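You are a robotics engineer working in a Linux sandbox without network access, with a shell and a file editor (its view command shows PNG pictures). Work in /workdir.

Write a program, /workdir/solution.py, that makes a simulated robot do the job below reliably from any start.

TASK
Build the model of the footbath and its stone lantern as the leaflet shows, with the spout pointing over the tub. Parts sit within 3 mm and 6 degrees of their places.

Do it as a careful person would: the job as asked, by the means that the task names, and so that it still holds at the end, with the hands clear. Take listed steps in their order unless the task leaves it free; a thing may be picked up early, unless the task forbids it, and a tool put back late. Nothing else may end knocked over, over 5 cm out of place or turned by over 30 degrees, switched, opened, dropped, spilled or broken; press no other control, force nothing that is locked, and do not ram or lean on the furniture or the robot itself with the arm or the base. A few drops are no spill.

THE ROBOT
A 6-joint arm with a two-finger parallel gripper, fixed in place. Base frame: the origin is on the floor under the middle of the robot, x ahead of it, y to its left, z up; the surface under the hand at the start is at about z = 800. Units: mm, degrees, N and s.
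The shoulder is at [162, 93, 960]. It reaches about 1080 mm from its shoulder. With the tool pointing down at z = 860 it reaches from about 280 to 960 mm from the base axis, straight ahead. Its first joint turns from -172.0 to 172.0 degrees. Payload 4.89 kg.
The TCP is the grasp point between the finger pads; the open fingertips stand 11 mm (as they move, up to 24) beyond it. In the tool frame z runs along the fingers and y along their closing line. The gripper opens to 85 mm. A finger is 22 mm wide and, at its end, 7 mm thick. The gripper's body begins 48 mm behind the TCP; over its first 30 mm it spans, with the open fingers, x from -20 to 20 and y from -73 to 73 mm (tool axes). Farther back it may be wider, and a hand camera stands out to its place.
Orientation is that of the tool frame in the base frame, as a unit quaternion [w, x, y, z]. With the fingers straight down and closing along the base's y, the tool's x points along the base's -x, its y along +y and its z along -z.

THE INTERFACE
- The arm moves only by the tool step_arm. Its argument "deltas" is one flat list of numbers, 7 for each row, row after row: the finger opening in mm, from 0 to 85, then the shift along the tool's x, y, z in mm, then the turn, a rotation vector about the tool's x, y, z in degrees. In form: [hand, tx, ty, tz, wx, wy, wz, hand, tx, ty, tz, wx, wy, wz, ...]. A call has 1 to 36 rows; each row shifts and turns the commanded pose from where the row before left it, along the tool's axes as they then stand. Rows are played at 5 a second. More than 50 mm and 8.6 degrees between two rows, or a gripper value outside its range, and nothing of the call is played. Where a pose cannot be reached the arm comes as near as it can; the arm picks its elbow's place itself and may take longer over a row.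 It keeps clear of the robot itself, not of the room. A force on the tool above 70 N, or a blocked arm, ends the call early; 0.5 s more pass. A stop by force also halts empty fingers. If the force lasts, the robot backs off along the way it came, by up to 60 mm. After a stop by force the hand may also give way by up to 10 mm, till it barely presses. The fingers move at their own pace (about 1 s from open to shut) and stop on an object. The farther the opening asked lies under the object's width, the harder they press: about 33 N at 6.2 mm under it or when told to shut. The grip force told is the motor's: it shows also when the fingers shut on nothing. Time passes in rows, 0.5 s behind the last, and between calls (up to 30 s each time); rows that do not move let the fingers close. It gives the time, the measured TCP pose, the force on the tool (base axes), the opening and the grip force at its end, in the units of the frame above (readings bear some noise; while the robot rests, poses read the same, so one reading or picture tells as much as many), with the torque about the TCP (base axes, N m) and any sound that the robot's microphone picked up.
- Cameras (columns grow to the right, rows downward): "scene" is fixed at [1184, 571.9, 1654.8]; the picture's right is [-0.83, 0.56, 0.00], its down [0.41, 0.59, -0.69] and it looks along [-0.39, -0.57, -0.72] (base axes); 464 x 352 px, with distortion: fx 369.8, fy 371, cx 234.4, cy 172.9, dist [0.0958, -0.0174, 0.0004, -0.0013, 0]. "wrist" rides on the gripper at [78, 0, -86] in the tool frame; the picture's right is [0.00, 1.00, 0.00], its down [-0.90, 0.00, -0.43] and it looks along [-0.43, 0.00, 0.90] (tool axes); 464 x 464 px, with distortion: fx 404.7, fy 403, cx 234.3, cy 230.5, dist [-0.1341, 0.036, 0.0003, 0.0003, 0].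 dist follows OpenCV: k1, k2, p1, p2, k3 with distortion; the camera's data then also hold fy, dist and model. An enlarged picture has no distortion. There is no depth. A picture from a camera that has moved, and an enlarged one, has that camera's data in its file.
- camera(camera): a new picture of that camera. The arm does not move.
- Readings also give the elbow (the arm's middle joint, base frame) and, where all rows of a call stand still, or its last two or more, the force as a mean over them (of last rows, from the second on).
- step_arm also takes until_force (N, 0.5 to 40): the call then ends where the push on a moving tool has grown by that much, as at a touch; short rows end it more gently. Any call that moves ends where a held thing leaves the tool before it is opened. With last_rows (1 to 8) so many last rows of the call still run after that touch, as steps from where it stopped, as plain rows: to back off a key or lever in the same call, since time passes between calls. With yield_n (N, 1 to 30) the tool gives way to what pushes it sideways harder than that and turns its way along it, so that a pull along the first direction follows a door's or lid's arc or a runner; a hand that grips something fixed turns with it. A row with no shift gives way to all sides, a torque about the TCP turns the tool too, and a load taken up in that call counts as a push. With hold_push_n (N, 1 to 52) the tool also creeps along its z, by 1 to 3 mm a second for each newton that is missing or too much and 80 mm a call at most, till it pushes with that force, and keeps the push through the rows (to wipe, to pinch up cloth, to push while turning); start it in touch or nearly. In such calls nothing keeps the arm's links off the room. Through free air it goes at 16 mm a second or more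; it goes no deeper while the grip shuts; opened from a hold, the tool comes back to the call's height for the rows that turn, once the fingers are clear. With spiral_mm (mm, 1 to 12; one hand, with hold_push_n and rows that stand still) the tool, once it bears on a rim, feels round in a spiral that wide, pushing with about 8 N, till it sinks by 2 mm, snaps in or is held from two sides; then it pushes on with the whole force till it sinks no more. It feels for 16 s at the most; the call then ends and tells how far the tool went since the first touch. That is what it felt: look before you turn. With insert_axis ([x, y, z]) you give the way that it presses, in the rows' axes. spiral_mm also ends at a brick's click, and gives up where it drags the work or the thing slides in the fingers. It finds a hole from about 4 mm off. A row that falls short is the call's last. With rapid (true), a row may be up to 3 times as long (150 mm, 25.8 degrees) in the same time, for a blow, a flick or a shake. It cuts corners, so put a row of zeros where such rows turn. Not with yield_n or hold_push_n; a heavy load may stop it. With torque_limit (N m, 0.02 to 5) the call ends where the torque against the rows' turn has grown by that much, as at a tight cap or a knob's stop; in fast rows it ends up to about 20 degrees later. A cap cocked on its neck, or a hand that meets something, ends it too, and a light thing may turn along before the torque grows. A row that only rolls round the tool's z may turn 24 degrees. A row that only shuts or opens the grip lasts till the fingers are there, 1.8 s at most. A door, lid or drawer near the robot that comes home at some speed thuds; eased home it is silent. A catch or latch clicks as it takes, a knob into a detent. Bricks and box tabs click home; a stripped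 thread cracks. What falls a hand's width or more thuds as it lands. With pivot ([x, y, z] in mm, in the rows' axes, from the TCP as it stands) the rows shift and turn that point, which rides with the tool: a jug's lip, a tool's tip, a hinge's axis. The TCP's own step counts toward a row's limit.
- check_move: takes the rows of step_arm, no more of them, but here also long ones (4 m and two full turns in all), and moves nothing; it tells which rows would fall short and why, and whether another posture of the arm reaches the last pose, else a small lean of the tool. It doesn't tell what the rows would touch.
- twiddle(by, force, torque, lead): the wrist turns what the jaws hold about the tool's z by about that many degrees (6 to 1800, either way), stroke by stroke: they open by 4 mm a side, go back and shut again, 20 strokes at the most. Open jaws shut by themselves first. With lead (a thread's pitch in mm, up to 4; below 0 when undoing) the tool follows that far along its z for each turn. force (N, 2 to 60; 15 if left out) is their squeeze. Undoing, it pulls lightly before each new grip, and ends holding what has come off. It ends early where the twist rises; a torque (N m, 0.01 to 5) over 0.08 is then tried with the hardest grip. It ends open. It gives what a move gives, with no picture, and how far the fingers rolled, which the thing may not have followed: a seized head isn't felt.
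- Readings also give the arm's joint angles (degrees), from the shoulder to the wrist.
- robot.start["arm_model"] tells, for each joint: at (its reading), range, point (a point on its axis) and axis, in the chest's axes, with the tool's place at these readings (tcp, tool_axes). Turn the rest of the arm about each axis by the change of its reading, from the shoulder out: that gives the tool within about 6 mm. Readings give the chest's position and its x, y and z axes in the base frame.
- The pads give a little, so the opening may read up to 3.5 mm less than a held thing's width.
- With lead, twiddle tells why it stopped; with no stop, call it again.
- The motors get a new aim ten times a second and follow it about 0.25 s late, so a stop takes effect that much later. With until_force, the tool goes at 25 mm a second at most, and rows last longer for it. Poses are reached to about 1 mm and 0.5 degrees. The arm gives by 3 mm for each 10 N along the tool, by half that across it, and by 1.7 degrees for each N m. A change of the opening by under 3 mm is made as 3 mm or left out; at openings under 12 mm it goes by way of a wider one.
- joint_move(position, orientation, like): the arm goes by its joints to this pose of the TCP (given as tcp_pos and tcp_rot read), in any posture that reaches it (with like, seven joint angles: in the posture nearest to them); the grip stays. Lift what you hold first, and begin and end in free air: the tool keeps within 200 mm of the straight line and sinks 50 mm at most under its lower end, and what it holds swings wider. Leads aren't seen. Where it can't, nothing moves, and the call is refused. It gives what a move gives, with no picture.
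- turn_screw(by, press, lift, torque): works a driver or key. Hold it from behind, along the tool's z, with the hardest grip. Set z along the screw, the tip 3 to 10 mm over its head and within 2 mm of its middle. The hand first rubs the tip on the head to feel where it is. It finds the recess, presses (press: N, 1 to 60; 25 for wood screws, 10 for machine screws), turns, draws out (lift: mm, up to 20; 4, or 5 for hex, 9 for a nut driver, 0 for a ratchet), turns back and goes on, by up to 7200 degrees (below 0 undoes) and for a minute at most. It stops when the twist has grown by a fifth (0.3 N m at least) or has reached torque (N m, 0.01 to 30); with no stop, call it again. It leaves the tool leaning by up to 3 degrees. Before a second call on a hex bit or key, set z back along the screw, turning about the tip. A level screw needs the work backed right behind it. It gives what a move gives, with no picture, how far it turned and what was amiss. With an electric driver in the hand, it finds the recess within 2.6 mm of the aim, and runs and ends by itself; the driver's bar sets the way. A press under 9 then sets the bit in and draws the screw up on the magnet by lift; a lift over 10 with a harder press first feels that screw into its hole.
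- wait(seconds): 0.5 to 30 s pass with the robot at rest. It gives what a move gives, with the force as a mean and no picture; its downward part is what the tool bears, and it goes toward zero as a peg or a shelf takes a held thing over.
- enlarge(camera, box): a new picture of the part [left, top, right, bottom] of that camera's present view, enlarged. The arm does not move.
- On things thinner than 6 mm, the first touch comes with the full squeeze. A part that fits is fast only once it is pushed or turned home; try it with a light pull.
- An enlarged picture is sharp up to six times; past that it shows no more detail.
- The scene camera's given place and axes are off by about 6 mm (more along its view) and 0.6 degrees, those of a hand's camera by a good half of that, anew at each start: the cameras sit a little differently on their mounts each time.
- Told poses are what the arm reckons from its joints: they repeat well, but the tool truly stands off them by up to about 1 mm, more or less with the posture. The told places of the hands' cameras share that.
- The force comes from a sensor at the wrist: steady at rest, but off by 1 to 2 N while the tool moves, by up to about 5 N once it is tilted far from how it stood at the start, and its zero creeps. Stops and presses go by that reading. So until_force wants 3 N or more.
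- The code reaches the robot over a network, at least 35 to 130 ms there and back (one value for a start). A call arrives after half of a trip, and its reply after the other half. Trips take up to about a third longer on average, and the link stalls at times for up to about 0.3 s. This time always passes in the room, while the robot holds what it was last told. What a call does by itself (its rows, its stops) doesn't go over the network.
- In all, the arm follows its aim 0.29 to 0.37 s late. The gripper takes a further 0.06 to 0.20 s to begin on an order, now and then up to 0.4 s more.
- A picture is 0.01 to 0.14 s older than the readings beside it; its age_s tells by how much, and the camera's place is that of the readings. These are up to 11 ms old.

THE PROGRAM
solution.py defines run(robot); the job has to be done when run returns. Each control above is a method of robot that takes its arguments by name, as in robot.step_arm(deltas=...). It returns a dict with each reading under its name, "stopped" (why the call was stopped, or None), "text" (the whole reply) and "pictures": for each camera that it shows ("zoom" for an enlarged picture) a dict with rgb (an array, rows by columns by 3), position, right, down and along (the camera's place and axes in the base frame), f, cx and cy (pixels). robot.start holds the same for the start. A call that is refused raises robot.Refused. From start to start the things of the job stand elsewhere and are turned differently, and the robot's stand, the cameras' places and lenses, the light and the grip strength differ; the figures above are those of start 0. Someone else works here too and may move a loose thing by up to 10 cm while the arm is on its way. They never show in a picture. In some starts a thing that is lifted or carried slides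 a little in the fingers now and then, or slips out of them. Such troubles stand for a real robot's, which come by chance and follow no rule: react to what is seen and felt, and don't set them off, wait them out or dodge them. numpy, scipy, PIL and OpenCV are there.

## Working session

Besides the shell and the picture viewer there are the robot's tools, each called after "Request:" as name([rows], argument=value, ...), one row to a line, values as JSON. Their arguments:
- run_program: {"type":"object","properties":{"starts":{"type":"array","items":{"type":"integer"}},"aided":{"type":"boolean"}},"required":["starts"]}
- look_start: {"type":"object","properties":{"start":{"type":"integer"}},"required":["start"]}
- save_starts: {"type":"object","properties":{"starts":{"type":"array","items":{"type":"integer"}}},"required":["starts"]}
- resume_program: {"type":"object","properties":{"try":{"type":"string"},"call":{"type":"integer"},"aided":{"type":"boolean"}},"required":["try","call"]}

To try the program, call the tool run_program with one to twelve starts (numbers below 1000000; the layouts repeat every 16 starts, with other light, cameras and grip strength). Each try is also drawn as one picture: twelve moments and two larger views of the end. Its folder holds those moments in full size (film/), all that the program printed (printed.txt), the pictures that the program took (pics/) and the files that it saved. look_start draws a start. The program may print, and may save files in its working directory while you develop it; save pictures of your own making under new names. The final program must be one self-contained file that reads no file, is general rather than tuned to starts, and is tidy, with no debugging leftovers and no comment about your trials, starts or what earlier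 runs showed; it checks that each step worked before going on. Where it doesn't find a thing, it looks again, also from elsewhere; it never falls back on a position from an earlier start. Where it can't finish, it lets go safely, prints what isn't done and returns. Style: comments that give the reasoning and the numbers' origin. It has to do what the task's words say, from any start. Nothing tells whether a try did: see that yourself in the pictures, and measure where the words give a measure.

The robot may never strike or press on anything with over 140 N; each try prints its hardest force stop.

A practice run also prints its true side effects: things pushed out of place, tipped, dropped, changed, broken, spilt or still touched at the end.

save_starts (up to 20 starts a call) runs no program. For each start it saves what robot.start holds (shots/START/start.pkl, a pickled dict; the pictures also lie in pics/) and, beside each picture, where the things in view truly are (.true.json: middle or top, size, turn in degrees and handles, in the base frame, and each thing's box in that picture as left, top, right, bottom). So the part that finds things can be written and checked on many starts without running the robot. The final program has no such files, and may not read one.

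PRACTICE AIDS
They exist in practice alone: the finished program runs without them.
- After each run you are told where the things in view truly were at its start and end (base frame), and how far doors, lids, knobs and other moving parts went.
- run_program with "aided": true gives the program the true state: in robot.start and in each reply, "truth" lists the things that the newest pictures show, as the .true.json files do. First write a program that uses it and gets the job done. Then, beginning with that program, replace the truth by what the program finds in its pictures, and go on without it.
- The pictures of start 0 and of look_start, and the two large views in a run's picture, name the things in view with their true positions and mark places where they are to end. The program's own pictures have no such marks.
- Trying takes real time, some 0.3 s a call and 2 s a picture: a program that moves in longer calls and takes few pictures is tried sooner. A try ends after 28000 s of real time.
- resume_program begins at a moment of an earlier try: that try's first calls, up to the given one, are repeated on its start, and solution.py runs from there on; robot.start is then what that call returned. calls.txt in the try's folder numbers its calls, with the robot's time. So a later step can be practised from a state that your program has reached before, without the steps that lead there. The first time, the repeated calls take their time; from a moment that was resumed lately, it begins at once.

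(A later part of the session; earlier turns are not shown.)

```bash
cd /workdir && cat src/c_arm.py
```

```text
# ---------------------------------------------------------------- the arm

# Lengths as robot.start["arm_model"] tells them.
SHOULDER = np.array([60.0, 0.0, 960.0])     # on the first joint's axis
UPPER_ARM, FOREARM, WRIST_ASIDE, WRIST_LINK, WRIST_TO_TCP = 425.0, 392.0, 134.0, 100.0, 242.1
DOWN = turn(y=180)
LINK_MARGIN = 16.0      # the leaflet's top, which the links pass, is known to about 10 mm
TRAVEL_HEIGHT = 130.0   # from here up, hand and load pass over any loose part, wherever it has got to


class Trouble(Exception):
    """A step did not work out; the message says how."""


class Dropped(Trouble):
    """The held part has left the fingers."""


class Bumped(Trouble):
    """The hand has met something that was not expected there."""


class OutOfReach(Trouble):
    """The robot would not take a pose that seemed to be within its reach."""


class Misfit(Trouble):
    """A part does not go into its joint."""


class Lost(Trouble):
    """Trying again would not help."""


def posture(tool):
    """The last joint's angle and the links as (end, end, radius), elbow up;
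    None where that is out of reach or near a joint's end or a singular posture."""
    along = tool[:3, 2]
    wrist = tool[:3, 3] - WRIST_TO_TCP * along
    out = wrist - SHOULDER
    if np.hypot(*out[:2]) < 300:
        return None
    first = np.arctan2(out[1], out[0]) - np.arcsin(WRIST_ASIDE / np.hypot(*out[:2]))
    ahead = np.array([np.cos(first), np.sin(first), 0])
    aside = np.array([-ahead[1], ahead[0], 0])
    link = unit((along @ ahead) * Z - along[2] * ahead)
    knuckle = wrist - WRIST_LINK * link
    r, h = (knuckle - SHOULDER) @ ahead, knuckle[2] - SHOULDER[2]
    bend = (r * r + h * h - UPPER_ARM ** 2 - FOREARM ** 2) / (2 * UPPER_ARM * FOREARM)
    if not -0.74 < bend < 0.975 or abs(along @ aside) > 0.93:     # elbow within 13 to 138 degrees
        return None
    second = np.arctan2(r, h) - np.arctan2(FOREARM * np.sqrt(1 - bend ** 2), UPPER_ARM + FOREARM * bend)
    elbow = SHOULDER + UPPER_ARM * (np.sin(second) * ahead + np.cos(second) * Z)
    if (elbow + 138 * aside)[0] < -105:     # by check_move, the upper arm meets the robot's mast at x = -145
        return None
    roll = np.degrees(np.arctan2(link @ tool[:3, 1], -link @ tool[:3, 0]))
    forearm_end = knuckle - 127 * aside
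    return roll, [(SHOULDER + 138 * aside, elbow + 138 * aside, 62), (elbow, elbow + 160 * aside, 68),
                  (elbow, forearm_end, 64), (forearm_end - 20 * aside, knuckle, 62), (knuckle, wrist, 55),
                  (wrist, tool[:3, 3] - 110 * along, 48)]


def fingertip(opening):
    """How far the tips stand beyond the TCP: they swing on 57 mm links, from 11 to 24 mm."""
    return min(24.0, np.sqrt(57.15 ** 2 - (opening / 2 - 5) ** 2) - 32.1)


def hand_boxes(opening):
    """The half of the hand at y > 0 as boxes (low corner, high corner), from the stated
    sizes and from pictures: pad, finger, two links, body, barrel, and the camera
    with its stalk and 6 mm to spare."""
    y, tip = opening / 2, fingertip(opening)
    return np.array([[(-11, y, tip - 38), (11, y + 7.5, tip)],
                     [(-8, y + 7, tip - 38), (8, y + 15, tip - 4)],
                     [(-20, y + 2, -48), (20, y + 24, tip - 34)],
                     [(-20, y + 2, -48), (20, min(73, y + 42), tip - 46)],
                     [(-20, 0, -80), (20, 73, -48)],
                     [(-38, 0, -145), (38, 40, -74)],
                     [(38, 0, -128), (110, 26, -70)]])


def hand_gap(points, opening):
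    """The least distance from the hand of points given in the tool's frame."""
    points = np.column_stack([points[:, 0], np.abs(points[:, 1]), points[:, 2]])
    points = points[((points > (-65, -1, -170)) & (points < (135, 100, 50))).all(1)]
    gap = 25.0
    for low, high in hand_boxes(opening) if len(points) else ():
        beyond = np.maximum(np.maximum(low - points, points - high), 0)
        gap = min(gap, np.sqrt(np.einsum("ij,ij->i", beyond, beyond).min()))
    return gap


def hand_height(tool, opening, boxes=slice(None)):
    """The height over the table of the lowest corner of the hand, or of some of its boxes."""
    up = np.array([tool[2, 0], -abs(tool[2, 1]), tool[2, 2]])
    return tool[2, 3] + (hand_boxes(opening)[boxes] * up).min(1).sum(1).min() - TABLE


def between(start, end, stride=42.0, swing=7.5):
    """Poses from after start to end, a row apart. The hand rolls the way that
    keeps the last joint within its range."""
    ends = posture(start), posture(end)
    lean = unit(np.cross(start[:3, 2], end[:3, 2])) * angle(start[:3, 2], end[:3, 2])
    twist = heading((inverse(turn(*lean) @ start) @ end)[:3, 0])
    if all(ends):
        twist += 360 * round((ends[1][0] - ends[0][0] - twist) / 360)
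    way = end[:3, 3] - start[:3, 3]
    count = int(max(norm(way) / stride, np.hypot(norm(lean), twist) / swing)) + 1
    poses = []
    for t in np.arange(1, count + 1) / count:
        pose = turn(*lean * t) @ start @ turn(z=twist * t)
        pose[:3, 3] = start[:3, 3] + way * t
        poses.append(pose)
    return poses


def through(stations, stride=42.0):
    return [pose for leg in zip(stations, stations[1:]) for pose in between(*leg, stride)]


class Room:
    """What the arm has to keep clear of, as points on the things' faces."""

    def __init__(self, bodies):
        none = [np.zeros((0, 3))]
        self.skin = np.vstack(none + [carry(body.pose, body.shape.skin) for body in bodies])
        self.rough = np.vstack(none + [carry(body.pose, body.shape.rough) for body in bodies])
        self.tall = self.rough[self.rough[:, 2] > TABLE + 60]
        self.tree = cKDTree(self.rough)

    def link_gap(self, tool, roll_limit=168.0):
        """How far the arm's links are from the things and the table; below 0 out of reach."""
        found = posture(tool)
        if not found or abs(found[0]) > roll_limit:
            return -np.inf
        gap = np.inf
        for a, b, radius in found[1]:
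            offsets = self.tall - a
            offsets -= np.clip(offsets @ (b - a) / ((b - a) @ (b - a)), 0, 1)[:, None] * (b - a)
            nearest = np.sqrt(np.einsum("ij,ij->i", offsets, offsets).min(initial=1e9))
            gap = min(gap, min(nearest, a[2] - TABLE, b[2] - TABLE) - radius)
        return gap

    def gap(self, tool, opening):
        """The hand's distance from the things, up to 25 mm."""
        return hand_gap(carry(inverse(tool), self.skin), opening)

    def free(self, tool, opening, load, margin, link_margin=0.0):
        """Whether arm, hand and load (points in the tool's frame) pass here."""
        if hand_height(tool, opening) < margin or self.link_gap(tool, 173.0) < max(margin, link_margin):
            return False
        if hand_gap(carry(inverse(tool), self.rough), opening) < margin:
            return False
        if load is None:
            return True
        load = carry(tool, load)
        return (load[:, 2].min() > TABLE + margin
                and self.tree.query(load, distance_upper_bound=margin)[0].min() >= margin)

    def route(self, start, end, opening, load=None, tight=False):
        """A clear way as a list of poses, or None. It keeps 20 mm off everything, less only
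        near its two ends. A tight way keeps half of that, and may wind."""
        link_margin = min(LINK_MARGIN, self.link_gap(start, 180.0)) - 4

        def clear(pose):
            from_ends = pose[:3, 3] - (start[:3, 3], end[:3, 3])
            travelled = lengths(from_ends).min()
            if pose[2, 3] < TABLE + TRAVEL_HEIGHT - 1 and lengths(from_ends[:, :2]).min() > 90:
                return False
            return travelled < 1 or self.free(pose, opening, load, min(20.0, 1 + travelled / 4) / (1 + tight), link_margin)

        def passable(*stations):
            return all(map(clear, stations)) and all(clear(pose) for pose in through(stations, 18.0))

        ways = self._windings(start, end, passable) if tight else self._detours(start, end)
        return next((through([start, *way, end]) for way in ways if passable(start, *way, end)), None)

    @staticmethod
    def _windings(start, end, passable):
        """Grows a tree of random steps from each end, and yields the ways on which the two meet."""
        random, trees = np.random.default_rng(0), ([[start]], [[end]])
        for side in (0, 1) * 300:
            branch = trees[side][random.integers(len(trees[side]))]
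            step = nudge(random.normal((0, 0, 20, 0, 0, 0), (35, 35, 35, 8, 8, 15)))
            pose = frame_at(branch[-1][:3, 3] + step[:3, 3], step @ branch[-1])
            if passable(branch[-1], pose):
                trees[side].append(branch + [pose])
                if passable(trees[0][-1][-1], trees[1][-1][-1]):
                    yield trees[0][-1][1:] + trees[1][-1][:0:-1]

    @staticmethod
    def _detours(start, end):
        def raised(pose, z, inward):
            toward = unit((SHOULDER - pose[:3, 3]) * (1, 1, 0))
            rise = max(0.0, z - pose[2, 3])
            return [shift(*(rise * (Z + inward * toward))) @ pose] if rise > 1 else []

        if norm(start[:2, 3] - end[:2, 3]) < 40:
            yield []
        heights = TABLE + np.array([TRAVEL_HEIGHT, 170, 210, 250, 300, 350, 400])
        for z, inward in itertools.product(heights, (0.0, 0.4, 1.0)):
            yield raised(start, z, inward) + raised(end, z, inward)
        direct = between(start, end, 10.0)
        for z, share, radius in itertools.product(heights[1:], (0.5, 0.0, 0.99), (700, 780, 600)):
            via = direct[int(share * len(direct))].copy()
            toward = unit((direct[len(direct) // 2][:3, 3] - SHOULDER) * (1, 1, 0))
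            via[:3, 3] = *(SHOULDER + radius * toward)[:2], z
            for lift, inward in ((z, 0.0), (z, 0.5), (heights[0], 0.4)):
                yield raised(start, lift, inward) + [via] + raised(end, lift, inward)


class Arm:
    """Turns poses into rows and keeps the last readings."""

    def __init__(self, robot):
        self.robot = robot
        self.asked = 85.0       # the opening that the rows ask for
        self._read(robot.start)

    def _read(self, reply):
        w, x, y, z = reply["tcp_rot"]
        self.tool = shift(*reply["tcp_pos"])
        self.tool[:3, :3] = Rotation.from_quat([x, y, z, w]).as_matrix()
        self.opening, self.roll = reply["opening"], reply["joint angles"][-1]
        self.lost_hold = "left the tool" in (reply.get("stopped") or "")
        self.force = np.array(reply.get("mean force", reply["ft_force"]))

    def play(self, poses, still=2, **options):
        """Goes through the poses, then stands for some rows so that the arm stops
        ringing. Returns why it was stopped, or None."""
        poses = list(poses) or [self.tool]
        poses += poses[-1:] * still
        while poses:
            poses = between(self.tool, poses[0], 48.0, 8.3) + poses[1:]
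            batch, poses = poses[:36], poses[36:]
            steps = [inverse(a) @ b for a, b in zip([self.tool] + batch, batch)]
            rows = [float(n) for step in steps for n in (self.asked, *step[:3, 3], *rotvec(step))]
            reply = self.robot.step_arm(deltas=rows, **options)
            self._read(reply)
            if reply["stopped"]:
                return reply["stopped"]
            if "out of reach" in reply["text"]:
                raise OutOfReach("the arm fell short")
        return None

    def line(self, goal, stride=42.0, still=2, **options):
        return self.play(between(self.tool, goal, stride), still, **options)

    def fingers(self, opening):
        self.asked = float(np.clip(opening, 0, 85))
        self.play([], still=2)
```

```bash
cd /workdir && cat src/f_grip.py src/g_shop.py
```

```text
# -------------------------------------------------------- choosing a grip

AIR = 4.0       # between each open pad and the part
SQUEEZE = 8.0       # asked under the part's width: the full grip comes at 6.2 mm
APPROACH = 50.0     # the hand comes and goes along its fingers for so far


class Grip:
    """The tool's pose in the part's frame, the width between the pads, and the
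    middle of what they touch (tool frame)."""

    def __init__(self, pose, width, contact, cost, air=AIR):
        self.pose, self.width, self.contact, self.cost = pose, width, contact, cost
        self.opening = width + 2 * air


# The leaflet is taken 20 mm inside the top edge of its board, with the hand in the board's plane.
LEAFLET_GRIPS = [
    Grip(shift(x, 141, 245.6) @ turn(x=-29.6) @ turn(y=lean) @ DOWN @ turn(z=flip) @ shift(z=-20), 4.0, 15 * Z,
         0.05 * abs(lean) + 0.02 * abs(x), 22.0)
    for x in (-190, -100, 0, 100, 190) for lean in (-60, -40, -20, 0, 20, 40, 60) for flip in (0, 180)
    if abs(lean) <= 20 or lean * x > 150 * abs(lean)]


@lru_cache(maxsize=None)
def grips(shape):
    """All grips on the shape's flats, in groups that share the tool's direction. A grip costs
    the more the less of the pads it uses, the sooner a sliding part would leave
    their tips, and the farther it is from the centre of mass."""
    groups = []
    for axis, low, high in shape.flats:
        across, low, high = np.eye(3)[axis], np.array(low, float), np.array(high, float)
        centre, width = (low + high) / 2, high[axis] - low[axis]
        ranges = [np.arange(a + 0.5, b) if k != axis else centre[k] for k, (a, b) in enumerate(zip(low, high))]
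        face = np.stack(np.meshgrid(*ranges), -1).reshape(-1, 3) - centre       # a point for each mm2
        for tilt in np.arange(0, 360, 7.5):
            along = carry(turn(*across * tilt), Y if axis == 2 else -Z)
            way = shift(*centre)
            way[:3, :3] = np.stack([np.cross(across, along), across, along], 1)
            points, group = face @ way[:3, :3], []
            for side in (0, -7, 7, -16, 16, -30, 30):
                strip = points[np.abs(points[:, 0] - side) < 11]
                for depth in (5, 6, 7.3, 9.3, 11, 13, 16, 20, 25) if len(strip) else ():
                    tip = strip[:, 2].min() - 0.5 + depth
                    touched, place = strip[strip[:, 2] < tip], np.array([side, 0, tip - fingertip(width)])
                    if len(touched) >= 60:
                        lever = carry(way, touched.mean(0)) - shape.balance
                        cost = (150 / len(touched) + 6 / depth + 0.02 * depth
                                + 0.04 * norm(lever[:2]) + 0.02 * abs(side))
                        group.append(Grip(way @ shift(*place), width, touched.mean(0) - place, cost))
            if group:
                groups += [group, [Grip(grip.pose @ turn(z=180), width, grip.contact * (-1, 1, 1), grip.cost)
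                                   for grip in group]]
    return groups


class Site:
    """A part at some pose, and how well the hand gets at it there."""

    def __init__(self, body, room):
        self.body, self.room = body, room
        self.near = room.skin[lengths(room.skin - body.middle) < 240]
        self.own = carry(body.pose, body.shape.skin)
        self._costs = {}

    def lean_cost(self, grip):
        lean = angle(self.body.pose[:3, :3] @ grip.pose[:3, 2], -Z)
        return 0.015 * lean + (lean / 45) ** 2 if lean < 70 else np.inf

    def cost(self, grip):
        """0 with 5 mm or more to spare all round, infinite with under 1.2 mm or out of reach."""
        if grip not in self._costs:
            gap = self._gap(self.body.pose @ grip.pose, grip)
            self._costs[grip] = 2 / gap - 0.4 if gap >= 1.2 else np.inf
        return self._costs[grip]

    def _gap(self, tool, grip):
        gap, height = 5.0, hand_height(tool, grip.width - 1)
        # Open, the hand moves along its fingers; shut, it moves straight up or down with the part.
        passes = [(tool @ shift(z=-back), grip.opening) for back in (0, 15, 30, APPROACH)]
        passes += [(shift(z=up) @ tool, grip.width) for up in (0, 15, 30, APPROACH)]
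        if height < 1.2 or any(self.room.link_gap(passes[k][0]) < LINK_MARGIN for k in (0, 3, 7)):
            return 0.0
        if min(hand_gap(carry(inverse(pose), self.own), opening) for pose, opening in passes[:3]) < 1.5:
            return 0.0
        near = self.near[self.near[:, 2] > TABLE + height - 1.2]      # heights are known well enough for that
        for pose, opening in passes:
            gap = min(gap, hand_gap(carry(inverse(pose), near), opening))
            if gap < 1.2:
                break
        return gap


def choose_grip(source, goals, penalty):
    """The best (grip, goal) that takes the part at the source and sets it
    at one of the goals, or None. penalty(grip, goal) adds to a direction's cost."""
    options = []
    for group in grips(source.body.shape):
        for goal in goals:
            cost = source.lean_cost(group[0]) + goal.lean_cost(group[0])
            if cost < np.inf:
                cost += penalty(group[len(group) // 10], goal)
                options += [(cost + grip.cost, grip, goal) for grip in group]
    least, best = np.inf, None
    for cost, grip, goal in sorted(options, key=lambda option: option[0]):
        if cost >= least:
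            break
        cost += source.cost(grip)
        if cost < least and cost + goal.cost(grip) < least:
            least, best = cost + goal.cost(grip), (grip, goal)
    return best


# ------------------------------------------------------ finding the things

SURE = 0.62     # right fits have a likeness of 0.7 to 1, wrong ones under 0.6


class Shop:
    """What is known of the room, and the looking that keeps it true."""

    def __init__(self, robot):
        self.arm = Arm(robot)
        self.eyes = Eyes(robot, self.arm)
        scene = robot.start["pictures"]["scene"]
        position, along = np.array(scene["position"]), np.array(scene["along"])
        self.centre = position + along * (TABLE - position[2]) / along[2]       # where to look first
        self.last_seen = {}     # for each kind of part, where one last went missing
        self.bodies = []        # all that stands in the room
        self.held = None        # the part in the hand, with its pose in the tool's frame
        self.base = self.rack = self.leaflet = self.leaflet_home = self.table = None

    def model(self):
        return [self.base] + [body for body in self.bodies if body.seat is not None]

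    def loose(self):
        return [body for body in self.bodies if body.shape in KIT and body.seat is None]

    def missing(self):
        """The kinds of the parts whose places are not known."""
        known = Counter(body.shape for body in self.bodies + [self.held] if body)
        return list((Counter(KIT) - known).elements())

    def forget(self, body):
        self.bodies.remove(body)
        self.last_seen[body.shape] = body.middle

    def go(self, tool):
        self.follow(self.route(tool))

    def route(self, tool):
        load = carry(self.held.pose, self.held.shape.rough) if self.held else None
        find = partial(Room(self.bodies).route, self.arm.tool, tool, max(self.arm.opening, self.arm.asked), load)
        return find() or find(tight=True)

    def follow(self, route):
        if route is None:
            raise Trouble("there is no clear way")
        stopped = self.arm.play(route, still=3)
        self.check_hold()
        if stopped:
            raise Bumped(f"the arm was stopped on its way ({stopped})")

    def check_hold(self):
        # With nothing between them the fingers get to the opening asked, 8 mm under the part's width.
        if self.held and (self.arm.lost_hold or self.arm.opening < self.arm.asked + 2):
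            raise Dropped("it left the fingers")

    def face(self, point, distance, lean=0, bearing=0, roll=None):
        """Brings the camera that far from the point to look at it, leaning about so much: toward
        the bearing, or else any way but with the last joint at `roll`. Returns whether it could."""
        arm, room = self.arm, Room(self.bodies)
        # Till they are found, the hand stays above the leaflet (264 mm high) and the racked posts (102).
        lowest = 290 if not self.leaflet else 130 if not self.rack else 30
        # Pitched by 8 degrees, the camera has the point midway between the fingers and the picture's top.
        behind = DOWN @ shift(z=-distance) @ turn(x=-8) @ inverse(self.eyes.mount)
        wanted, options = carry(turn(z=bearing) @ turn(y=lean), Z), []
        for slant, side, spin in itertools.product((6, 18, 30, 42), range(0, 360, 45), range(0, 360, 20)):
            way = turn(z=side) @ turn(y=slant)
            tool = shift(*point) @ way @ turn(z=spin - side) @ behind
            found = posture(tool)
            if found and hand_height(tool, 85) > lowest:
                effort = 0.12 * abs(found[0] - arm.roll) + 0.3 * angle(tool[:3, 2], -Z)
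                cost = (1 + lean / 20) * angle(way[:3, 2], wanted) + effort if roll is None else abs(slant - lean) + abs(found[0] - roll)
                options.append((cost, tool))
        blinds = [body for body in self.bodies if body is self.leaflet or not body.overhangs(point[None])[0]]
        tools = (tool for _, tool in sorted(options, key=lambda option: option[0])
                 if room.free(tool, 85, None, 22) and self.eyes.sight(tool, 85).shows(point[None], blinds)[0])
        for tool in itertools.islice(tools, 3):
            route = self.route(tool)
            if route:
                with contextlib.suppress(OutOfReach):
                    self.follow(route)
                    if arm.asked < 85:
                        arm.fingers(85)
                    return True
        return False

    def look_round(self, point, radius):
        """Pictures from four sides of what lies within the radius round the point."""
        return [self.eyes.wide() for bearing in (45, 135, 225, 315)
                if any(self.face(point, distance + 1.2 * radius, 35, bearing) for distance in (240, 320))]

    def sweep(self, centre, notice, done):
        """Looks over the table, from the centre outward, and hands each picture to `notice` till
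        `done`. If that was not enough it looks once more, from nearer and from other places."""
        for distance in (430, 320):
            cells = np.stack(np.meshgrid(span(640, 40), span(640, 40), DECK + 2), -1).reshape(-1, 3) + self.centre
            radius = lengths((cells - SHOULDER)[:, :2])
            cells = cells[(radius > 300) & (radius < 1080) & (lengths(cells - self.centre) < 660)]
            if self.leaflet:
                cells = cells[~self.leaflet.overhangs(cells)]
            aims, last = cells, centre
            while len(aims) and len(cells) and not done():
                # A picture takes in about 0.4 of its distance round its aim.
                gain = (cdist(aims, cells) < 0.4 * distance) @ np.exp(-lengths((cells - centre)[:, :2]) / 250)
                if gain.max() < 0.4:
                    break
                last = aims[(gain / (1 + lengths(aims - last) / 1500)).argmax()]
                aims = aims[lengths(aims - last) > 90]
                if self.face(last, distance):
                    view = self.eyes.wide()
                    notice(view)
                    steep = lengths((cells - view.eye)[:, :2]) < 0.75 * distance
                    cells = cells[~(steep & view.shows(cells, self.bodies, 60))]
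        return done()

    def seek(self, shape):
        """Looks for a part that has fallen or been moved, outward from where it was last
        known and then in the model from its sides. Returns whether it was found."""
        def found():
            return shape not in self.missing()

        def notice(view):
            patches = blobs(view, Clues(shape, paints, view, self.bodies).votes > 0.5)
            for points, _ in sorted(patches, key=lambda patch: -patch[1]):
                spot, size = extent(points)
                if (not found() and size[1] < 2.5 * shape.radius + 40 and self.table.overhangs(spot[None], 120)[0]
                        and all(norm(spot - other) > 30 for other in examined)):
                    examined.append(spot)
                    # It lies on the first thing that the line of sight meets.
                    ray = np.array([view.ground(view.project(spot), z) for z in TABLE + np.arange(170, 0, -8)])
                    self.examine(shape, paints, ray[np.r_[view.hidden(ray[1:], self.bodies), True].argmax()])

        # Bare wood gives many false leads, so it is looked for last.
        for paints in [shape.paints - {"wood"}] + [shape.paints] * ("wood" in shape.paints):
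            examined = []
            if not self.sweep(self.last_seen.get(shape, self.centre), notice, found):
                self.examine(shape, paints, self.base.middle + 25 * Z)
        return found()

    def examine(self, shape, paints, spot):
        """Adds the part if it lies near the spot. Where that is in doubt, it looks again, better aimed."""
        for _ in range(2):
            views = self.look_round(spot, shape.radius)
            score, body = locate(shape, paints, spot, views, self.bodies) if len(views) > 1 else (0, None)
            if score > SURE:
                self.bodies.append(body)
            if not 0.4 < score <= SURE:
                break
            spot = body.middle

    def notice_parts(self, view):
        """Adds what the picture shows of the rack and of the upright parts not found yet."""
        if not self.rack:
            self._notice_rack(view)
        fingers = distance_from(view.cover([], fingers=True)) < 10
        for paints in ({"red"}, {"brown"}, {"water"}, {"green"}, {"slate", "stone", "yellow"}, {"white"}):
            for points, _ in stray_paint(view, paints, self.bodies):
                spot, size = extent(points)
                whole = view.within(view.project(points)).all() and not view.sample(fingers, points).any()
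                # Cut off, one part could pass for another; only the roof is over 100 mm wide.
                if not (whole or size[0] > 100) or not 280 < norm((spot - SHOULDER)[:2]) < 1150:
                    continue
                guesses = []
                for shape in dict.fromkeys(self.missing()):
                    plan = extent(shape.painted)[1]
                    # Seen from aside, a thing looks longer by up to its height.
                    fits = (0.6 * plan < size).all() and (size < 1.3 * plan + np.ptp(shape.painted[:, 2]) + 60).all()
                    if shape.paints & paints and shape not in (POST, GABLE) and fits:
                        guesses.append((shape, spot, 6 + np.abs(size - plan).max() / 2))
                if guesses:
                    close = self.eyes.close(points, 22)
                    score, body = likeliest(search(*guess, close, self.bodies) for guess in guesses)
                    if score > SURE and body.depth_in(self.bodies) < 3 and self._explains(body, points, view):
                        self.bodies.append(body)

    @staticmethod
    def _explains(body, points, view):
        """Whether the body takes up most of the patch, not just one end of a longer part."""
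        return view.sample(ndimage.binary_dilation(view.cover([body]), iterations=5), points).mean() > 0.4

    def notice_base(self, view):
        # Till the base shows where the table is, the warmer part of the picture stands in for it.
        tones = view.tones[view.tones[..., 2] > np.percentile(view.tones[..., 2], 30)]
        order = np.argsort(tones[:, 0] - tones[:, 1])
        view.tint = np.median(tones[order[len(order) * 7 // 10:len(order) * 9 // 10], :2], 0)
        _, base = likeliest(search(BASE, points.mean(0), 8, view, [])
                            for points, area in stray_paint(view, {"green"}, []) if 1200 < area < 3000)   # the moss
        if not base:
            return
        # The camera is not set right yet, so the base may seem a few mm off the table.
        seeming = refine([base], [view], [], frame_at(base.middle), (3, 3, 5, 0.5, 0.5, 1), (3.0, 2.0, 1.2)) @ base.pose
        if support(Body(BASE, seeming), view, []) > SURE:
            plate = view.cover([base])
            around = ndimage.binary_dilation(plate, iterations=40) & ~view.cover([base], fingers=True)
            self.eyes.tint = np.median(view.tones[around][:, :2], 0)
            self.base, self.centre = base, base.middle * (1, 1, 0) + TABLE * Z
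            self.bodies.append(base)

    def _notice_rack(self, view):
        for points, _ in stray_paint(view, {"brown"}, self.bodies):
            spot, size = extent(points)
            gables = [patch for patch, _ in stray_paint(view, {"white"}, self.bodies) if norm(patch.mean(0) - spot) < 90]
            if gables and size[0] > 25 and view.within(view.project(spot), 60):
                score, rack = search(FULL_RACK, spot, 70, view, self.bodies)
                if score > 0.55 * SURE:      # bare wood on a wooden table shows fewer of its edges
                    self.rack = Body(RACK, rack.pose)
                    self.bodies += [self.rack] + [Body(shape, rack.pose @ pose) for shape, pose in RACKED]
                    return

    def find_leaflet(self, guess):
        """Finds the leaflet's white board within 120 mm of the guess, from before both its ends."""
        views = [self.eyes.wide() for side in (-1, 1)
                 if any(self.face(carry(guess, (side * x, -100, 0)), distance) for x in (170, 50) for distance in (470, 380))]
        leaflet, score = Body(LEAFLET, guess), 0
        others = without(self.bodies, self.leaflet)
        for reach, step, yaws in ((120, 8, span(15, 3)), (10, 2, span(3, 0.5))):
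            moves = grid_of_moves(leaflet.pose, span(reach, step), span(reach, step), 0, 0, 0, yaws)
            scores = np.zeros(len(moves))
            for view in views:
                white = view.paint({"white"}) * ~view.cover(others, fingers=True)
                scores += contrast(leaflet, moves, view, [], cv2.GaussianBlur(white, (0, 0), step / 2), step)
            leaflet.pose, score = moves[scores.argmax()] @ leaflet.pose, scores.max()
        if score < 0.6:
            raise Trouble("the leaflet's stand was not found, so the arm could not keep clear of it")
        self.leaflet, self.bodies = leaflet, others + [leaflet]

    def calibrate(self):
        """Finds how the camera truly sits on the hand: only then are the pads seen where they
        are, and the base in the same place from far and near with the hand rolled any way."""
        side = -1 if self.arm.roll > 0 else 1
        views = [self.eyes.wide() for roll, distance in ((-135, 400), (-135, 250), (-45, 250), (45, 400), (45, 250), (135, 250))
                 if self.face(self.base.middle + 10 * Z, distance, 25, roll=side * roll)]
        self.base.pose, correction = solve_mount(views, self.base, [self.leaflet])
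        self.eyes.mount = self.eyes.mount @ correction

    def survey(self):
        """Finds the base, the leaflet and the parts, knowing nothing beforehand."""
        self.bodies, self.base, self.rack, self.leaflet = [], None, None, None
        self.follow(between(self.arm.tool, shift(z=max(0, TABLE + 330 - self.arm.tool[2, 3])) @ self.arm.tool))
        if not self.sweep(self.centre, self.notice_base, lambda: self.base):
            raise Trouble("the base was not found")
        self.find_leaflet(self.base.pose @ shift(22, 160))     # it stands along the base's long side
        self.calibrate()
        self.find_leaflet(self.leaflet.pose)
        self.leaflet_home = self.leaflet.pose
        self.sweep(self.centre, self.notice_parts, lambda: not self.missing())
        # The base is square to the table, so the rectangle round all that stands there is table too.
        corners = carry(inverse(self.base.pose), np.vstack([body.corners for body in self.bodies]))
        self.table = Body(Shape("table", [block("wood", *((z, *np.ptp(corners, axis=0)[:2]) for z in (-1, 0)))]),
                          self.base.pose @ shift(*middle_of(corners)[:2]))
        for shape in self.missing():
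            self.seek(shape)
```

```bash
cd /workdir && cat src/h_hand.py
```

```text
# --------------------------------------------------------- handling things

class Handler(Shop):
    """Picks things up, sets them down, and moves aside what is in the way."""

    def __init__(self, robot):
        super().__init__(robot)
        self.grip = None

    def plan(self, body, poses, others=None):
        """A grip that takes the body and sets it at one of these poses, with a
        clear way between: (grip, pose) or None."""
        others = without(others or self.bodies, body)
        room = Room(others)

        def penalty(grip, goal):
            postures = [posture(pose @ grip.pose) for pose in (body.pose, goal.body.pose)]
            rolls = [self.arm.roll] + [found[0] if found else 0 for found in postures]
            # The camera should see the part and its joint, and the less the hand rolls the better.
            blind = 0
            for end in (body, goal.body):
                camera = shift(z=20) @ end.pose @ grip.pose @ self.eyes.mount
                blind += Sight(camera, camera, 1, (0, 0), (0, 0), []).hidden(end.middle[None] + 15 * Z, others)[0]
            return 3 * blind + 0.002 * np.abs(np.diff(rolls)).sum()

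        found = choose_grip(Site(body, room), [Site(Body(body.shape, pose), room) for pose in poses], penalty)
        if not found:
            return None
        grip, pose = found[0], found[1].body.pose
        ends = [shift(z=APPROACH) @ end @ grip.pose for end in (body.pose, pose)]
        return room.route(*ends, grip.width, carry(inverse(grip.pose), body.shape.rough)) and (grip, pose)

    def look_again(self, body, reach):
        """Measures a loose part anew from where the hand is. Returns False if it is seen to be gone."""
        others = without(self.bodies, body)
        if self.eyes.sight(self.arm.tool, self.arm.opening).outline(body, others)[2].sum() < 12:
            return True
        score, seen = track(body, self.eyes.close(body.corners, 12), others, reach, 1.3 * reach)
        if score > SURE:
            body.pose = seen.pose
        return score > SURE

    def review(self):
        """Looks at every loose part again, and finds those that are no longer where they were."""
        for body in sorted(self.loose(), key=lambda body: heading(body.middle)):
            in_view = self.eyes.sight(self.arm.tool, self.arm.opening).shows(body.corners, [self.leaflet], 40).all()
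            if (in_view or self.face(body.middle, 350)) and not self.look_again(body, 7):
                self.forget(body)
        for shape in self.missing():
            self.seek(shape)

    def take(self, body, poses):
        """Picks the body up so that it can be set at one of the poses, and returns that pose."""
        arm = self.arm
        for attempt in range(4):
            found = self.plan(body, poses)
            if not found:
                raise Trouble("no grip on it is clear")
            self.grip, goal = found
            tool = body.pose @ self.grip.pose
            off = inverse(arm.tool) @ tool @ shift(z=-APPROACH)
            arm.asked = self.grip.opening
            if attempt and norm(off[:3, 3]) < 20 and norm(rotvec(off)) < 12:
                break
            self.go(tool @ shift(z=-APPROACH))
            if not self.look_again(body, 7):
                self.forget(body)
                raise Trouble("it is no longer where it was")
        self.reach_round(tool)
        if not self.look_again(body, 2):
            self.withdraw()
            self.forget(body)
            raise Trouble("it was moved as the hand came")
        self.squeeze()
        # The pads centre and square the part; along them it stays where it was.
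        off = inverse(arm.tool) @ body.pose @ self.grip.pose
        self.held = Body(body.shape, shift(off[0, 3], 0, off[2, 3]) @ turn(y=rotvec(off)[1]) @ inverse(self.grip.pose))
        self.forget(body)
        self.follow(between(arm.tool, shift(z=APPROACH) @ arm.tool, 10))
        return goal

    def reach_round(self, tool):
        """Brings the open fingers round a thing, along their length."""
        self.go(tool @ shift(z=-APPROACH))
        if self.arm.line(tool, stride=10, until_force=5) and norm((self.arm.tool - tool)[:3, 3]) > 2.5:
            self.arm.line(tool @ shift(z=-APPROACH))
            raise Bumped("the fingers met something on their way down")

    def squeeze(self):
        self.arm.fingers(self.grip.width - SQUEEZE)
        if not -3.5 < self.arm.opening - self.grip.width < 2:
            self.withdraw()
            raise Bumped("the fingers did not close on its sides")

    def withdraw(self):
        if self.arm.asked < self.grip.opening:
            self.arm.fingers(self.grip.opening)
        self.arm.line(self.arm.tool @ shift(z=-APPROACH), stride=15, still=3)

    def let_go(self):
        body = Body(self.held.shape, self.arm.tool @ self.held.pose)
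        self.held = None
        self.bodies.append(body)
        self.withdraw()
        return body

    def lower(self, tool, force):
        """Goes down to the tool pose till the held part bears with that force, for which
        the arm gives by 0.3 mm a newton. Returns how far above the pose it got."""
        self.arm.line(shift(z=-3 - 0.3 * force) @ tool, 1.5, 1, until_force=force)
        self.check_hold()
        return self.arm.tool[2, 3] - tool[2, 3]

    def look_in_hand(self, view=None):
        """Measures how the part sits between the pads, and returns it as a body in the room."""
        view = view or self.eyes.close(carry(self.arm.tool, self.held.corners), 12)
        part = Body(self.held.shape, view.tool @ self.held.pose)
        part = track_in_hand(part, view, self.bodies, view.tool @ shift(*self.grip.contact))[1]
        self.held.pose = inverse(view.tool) @ part.pose
        return part

    def set_down(self, pose):
        self.go(shift(z=APPROACH) @ pose @ inverse(self.held.pose))
        self.look_in_hand()
        tool = pose @ inverse(self.held.pose)
        self.follow(between(self.arm.tool, shift(z=10) @ tool, 12))
        self.lower(shift(z=-5) @ tool, 3)
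        body = self.let_go()
        body.pose = pose
        if not self.look_again(body, 7):
            self.forget(body)

    def free_places(self, shape, rest, near, others):
        """Up to six places on the table, the handiest first, where the shape can rest 30 mm from
        the others and well within reach. Each is a list of poses, turned this way and that."""
        spots = carry(self.table.pose, np.stack(np.meshgrid(span(700, 20), span(400, 20), 0), -1).reshape(-1, 3))
        spots = spots[self.table.overhangs(spots, -40) & (np.abs(lengths((spots - SHOULDER)[:, :2]) - 640) < 180)]
        taken = cKDTree(Room(others).rough[:, :2])
        spots = spots[taken.query(spots[:, :2])[0] > 40] * (1, 1, 0)
        in_lane = (spots - self.leaflet_home[:3, 3]) @ self.base.pose[:3, 1] > -shape.radius - 20     # the leaflet's
        rest, chosen = shift(*-carry(rest, shape.middle)[:2]) @ rest, []
        for spot in spots[np.argsort(lengths((spots - near)[:, :2]) + 300 * in_lane)]:
            if len(chosen) < 6 and all(norm(spot - other) > 110 for other in chosen):
                poses = [shift(*spot) @ turn(z=yaw) @ rest for yaw in range(0, 360, 30)]
                poses = [pose for pose in poses if taken.query(carry(pose, shape.rough)[:, :2])[0].min() > 30]
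                if poses:
                    chosen.append(spot)
                    yield poses

    def put_away(self):
        """Sets the held part on the table, the way up in which it hangs, if there is room."""
        shape, room = self.held.shape, Room(self.bodies)
        rest = shape.nearest_rest(self.arm.tool @ self.held.pose)
        for poses in self.free_places(shape, rest, self.arm.tool[:3, 3], self.bodies):
            tools = [pose @ inverse(self.held.pose) for pose in poses]
            for tool in sorted(tools, key=lambda tool: norm(rotvec(inverse(self.arm.tool) @ tool))):
                if room.free(shift(z=12) @ tool, self.grip.opening, None, 4, LINK_MARGIN) and self.route(shift(z=APPROACH) @ tool):
                    return self.set_down(tool @ self.held.pose)
        raise Trouble("there is no room to set it down")

    def stopovers(self, body, goals):
        """Lists of poses on the table where the body would be a step nearer to a goal:
        more upright, or so that it can be set or stood up from there."""
        shape, tilt, others = body.shape, body.shape.tilt(body.pose), without(self.bodies, body)
        lying = sorted((rest for rest in shape.rests[1:] if shape.tilt(rest) < tilt + 45),
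                       key=lambda rest: (shape.tilt(rest) > tilt - 30, carry(rest, shape.balance)[2]))
        for rest in shape.rests[:1] + lying:
            for poses in itertools.islice(self.free_places(shape, rest, (body.middle + self.base.middle) / 2, others), 3):
                if shape.tilt(rest) > tilt - 30:
                    stands = [shift(*carry(poses[0], shape.middle)[:2]) @ turn(z=yaw) @ shape.rests[0]
                              for yaw in range(0, 360, 60) if tilt > 30]
                    poses = [pose for pose in poses if self.plan(Body(shape, pose), goals + stands, others)]
                if poses:
                    yield poses

    def move_aside(self, body, keep_off=()):
        """Sets a loose part on a free place. Returns whether there was a way to."""
        rest = body.shape.nearest_rest(body.pose)
        for poses in self.free_places(body.shape, rest, body.middle, self.bodies + list(keep_off)):
            if self.plan(body, poses):
                self.set_down(self.take(body, poses))
                return True
        return False

    def clear_round(self, body, works):
        """If it is loose neighbours that keep works(body, bodies) from holding,
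        moves one of them aside. Returns whether it did."""
        neighbours = sorted(without(self.loose(), body), key=lambda other: norm(other.middle - body.middle))
        staying, in_the_way = without(self.bodies, *neighbours), []
        if not works(body, staying):
            return False
        for other in reversed(neighbours):
            (staying if works(body, staying + [other]) else in_the_way).append(other)
        return any(map(self.move_aside, in_the_way))

    def leaflet_stages(self, pose):
        return [Body(LEAFLET, self.leaflet.pose + (pose - self.leaflet.pose) * t) for t in np.linspace(0, 1, 7)]

    def leaflet_grip(self, stages):
        """A grip on the board's edge that is clear at all these stages of a slide, or None."""
        rooms = [Room(without(self.bodies, self.leaflet) + [stage]) for stage in stages]

        def room_to_spare(grip):
            tools = [[stage.pose @ grip.pose @ shift(z=-back) for back in (0, APPROACH)] for stage in stages]
            return min(40, *(room.link_gap(tool) for room, two in zip(rooms, tools) for tool in two))

        best = max(LEAFLET_GRIPS, key=lambda grip: room_to_spare(grip) - grip.cost)
        return best if room_to_spare(best) >= LINK_MARGIN else None

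    def leaflet_blockers(self, pose):
        """The things that the leaflet would come within 10 mm of on its way to the pose."""
        def in_the_way(body):
            points = carry(body.pose, body.shape.skin)
            # What stands close by the leaflet already may be passed as closely.
            margin = 2 if self.leaflet.overhangs(points, 10).any() else 10
            return any(stage.overhangs(points, margin).any() for stage in self.leaflet_stages(pose)[3::3])

        return list(filter(in_the_way, without(self.bodies, self.leaflet)))

    def slide_leaflet(self, pose):
        """Slides the leaflet over the table toward the pose, as far as one grip
        takes it, after moving aside the parts in its way."""
        arm, stages = self.arm, self.leaflet_stages(pose)
        for body in self.leaflet_blockers(pose):
            if body in self.loose() and not self.move_aside(body, stages):
                raise Lost(f"the {body.shape.name} is in the leaflet's way")
        while not (grip := self.leaflet_grip(stages)):
            stages.pop()
            if len(stages) < 2:
                raise Lost("no grip on the leaflet is clear")
        self.grip, arm.asked, pose = grip, grip.opening, stages[-1].pose
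        self.reach_round(self.leaflet.pose @ grip.pose)
        self.squeeze()
        stopped = arm.line(pose @ grip.pose, stride=10, until_force=20)
        self.leaflet.pose = frame_at((*(arm.tool @ inverse(grip.pose))[:2, 3], pose[2, 3]), pose)
        self.withdraw()
        self.find_leaflet(self.leaflet.pose)
        if stopped:
            raise Bumped(f"the leaflet did not slide freely ({stopped})")

    def make_way(self, body, works, movable):
        """If it is the leaflet that keeps works(body, bodies) from holding, slides it along the base,
        no farther than needed, and only where at most `movable` parts lie. Returns whether it did."""
        others = without(self.bodies, self.leaflet)
        if works(body, self.bodies) or not works(body, others):
            return False
        # Set square to the base, its foot passes the base at an even distance.
        foot = carry(self.leaflet_home, (0, 98, 0))
        options = []
        for pose in (frame_at(foot, self.base.pose) @ shift(along, -98) for along in span(450, 30)):
            blockers = self.leaflet_blockers(pose)
            if set(blockers) <= set(movable) and self.table.overhangs(carry(pose, [(-70, 0, 0), (70, 0, 0)])).all():
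                options.append((norm((pose - self.leaflet.pose)[:3, 3]) + 400 * len(blockers), pose))
        for _, pose in sorted(options, key=lambda option: option[0]):
            # It ends up to 15 mm off its aim along the slide, and 5 across.
            spread_out = [Body(LEAFLET, pose @ shift(*corner)) for corner in rect(0, 30, 10)]
            if works(body, others + spread_out) and self.leaflet_grip(spread_out):
                self.slide_leaflet(pose)
                return True
        return False

    def plan_push(self, works, body, others):
        """How the shut fingers can push the body straight over the table to where
        works(body, others) holds: the tool's first and last pose, or None."""
        others = without(others, body)
        room, crowded = Room(others), Room(others + [body])
        skin, balance = carry(body.pose, body.shape.skin), carry(body.pose, body.shape.balance)
        ways = [carry(turn(z=heading(SHOULDER - balance) + side), X) for side in sorted(span(165, 30)[1:], key=abs)]
        sunk = max(1.0, body.depth_in(others))
        for distance in range(30, 200, 30):
            ways = [way for way in ways if self.table.overhangs((balance + distance * way)[None])[0] and all(
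                Body(body.shape, shift(*(distance - short) * way) @ body.pose).depth_in(others) <= sunk for short in (0, 10, 20))]
            for way in ways:
                # It has to do if the part ends 20 mm short.
                if not works(Body(body.shape, shift(*(distance - 20) * way) @ body.pose), others):
                    continue
                lane = skin[np.abs((skin - balance) @ np.cross(Z, way)) < 11]
                for lean, z, side, spin in itertools.product((0, 20, 35, 50), (max(lane[:, 2].max() - 12, TABLE + 3), TABLE + 3),
                                                             (0, -45, 45, -90, 90), (0, 180, 90, -90)):
                    rear = ((lane[lane[:, 2] >= z] - balance) @ way).min(initial=0)
                    tool = turn(z=heading(-way) + side) @ turn(y=-lean) @ turn(z=spin) @ DOWN @ shift(z=-fingertip(0))
                    tool = shift(*(balance + (rear - 25) * way)[:2]) @ tool
                    tool = shift(z=z - TABLE - hand_height(tool, 0, [0])) @ tool      # the pads reach down to z
                    end = shift(*(distance + 15) * way) @ tool
                    if (all(crowded.free(shift(z=up) @ tool, 0, None, 2.5, LINK_MARGIN) for up in (0, 15, 30, APPROACH))
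                            and all(room.free(pose, 0, None, 2.5, LINK_MARGIN) for pose in between(tool, end, 10))):
                        return tool, end
        return None

    def shove(self, body, works):
        """Pushes a part that no grip gets at to a better place. Returns whether there was a way to."""
        found = self.plan_push(works, body, self.bodies)
        if not found:
            return False
        arm, (first, last) = self.arm, found
        arm.asked = 0
        self.go(shift(z=APPROACH) @ first)
        stopped = arm.line(first, 10, until_force=5) or arm.line(last, 10, until_force=15)
        arm.line(shift(*8 * unit((first - last)[:3, 3]) + APPROACH * Z) @ arm.tool, 15)
        self.forget(body)
        self.last_seen[body.shape] = arm.tool[:3, 3]
        if stopped:
            raise Bumped(f"the {body.shape.name} did not slide freely ({stopped})")
        return True

    def work_free(self, body, goals):
        """For a part that cannot be set straight away, does the simplest thing that helps."""
        aims = [goals]
        for poses in self.stopovers(body, goals):
            if self.plan(body, poses):
                self.set_down(self.take(body, poses))
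                return
            aims.append(poses)

        def works(part, bodies):
            return self.plan(part, [part.pose], bodies) and any(self.plan(part, poses, bodies) for poses in aims)

        if not (self.make_way(body, works, [])
                or self.shove(body, works)
                or self.make_way(body, works, self.loose())
                or self.clear_round(body, works)
                or self.make_way(body, partial(self.plan_push, works), self.loose())
                or self.clear_round(body, partial(self.plan_push, works))):
            raise Lost(f"the hand cannot get at the {body.shape.name}")
```

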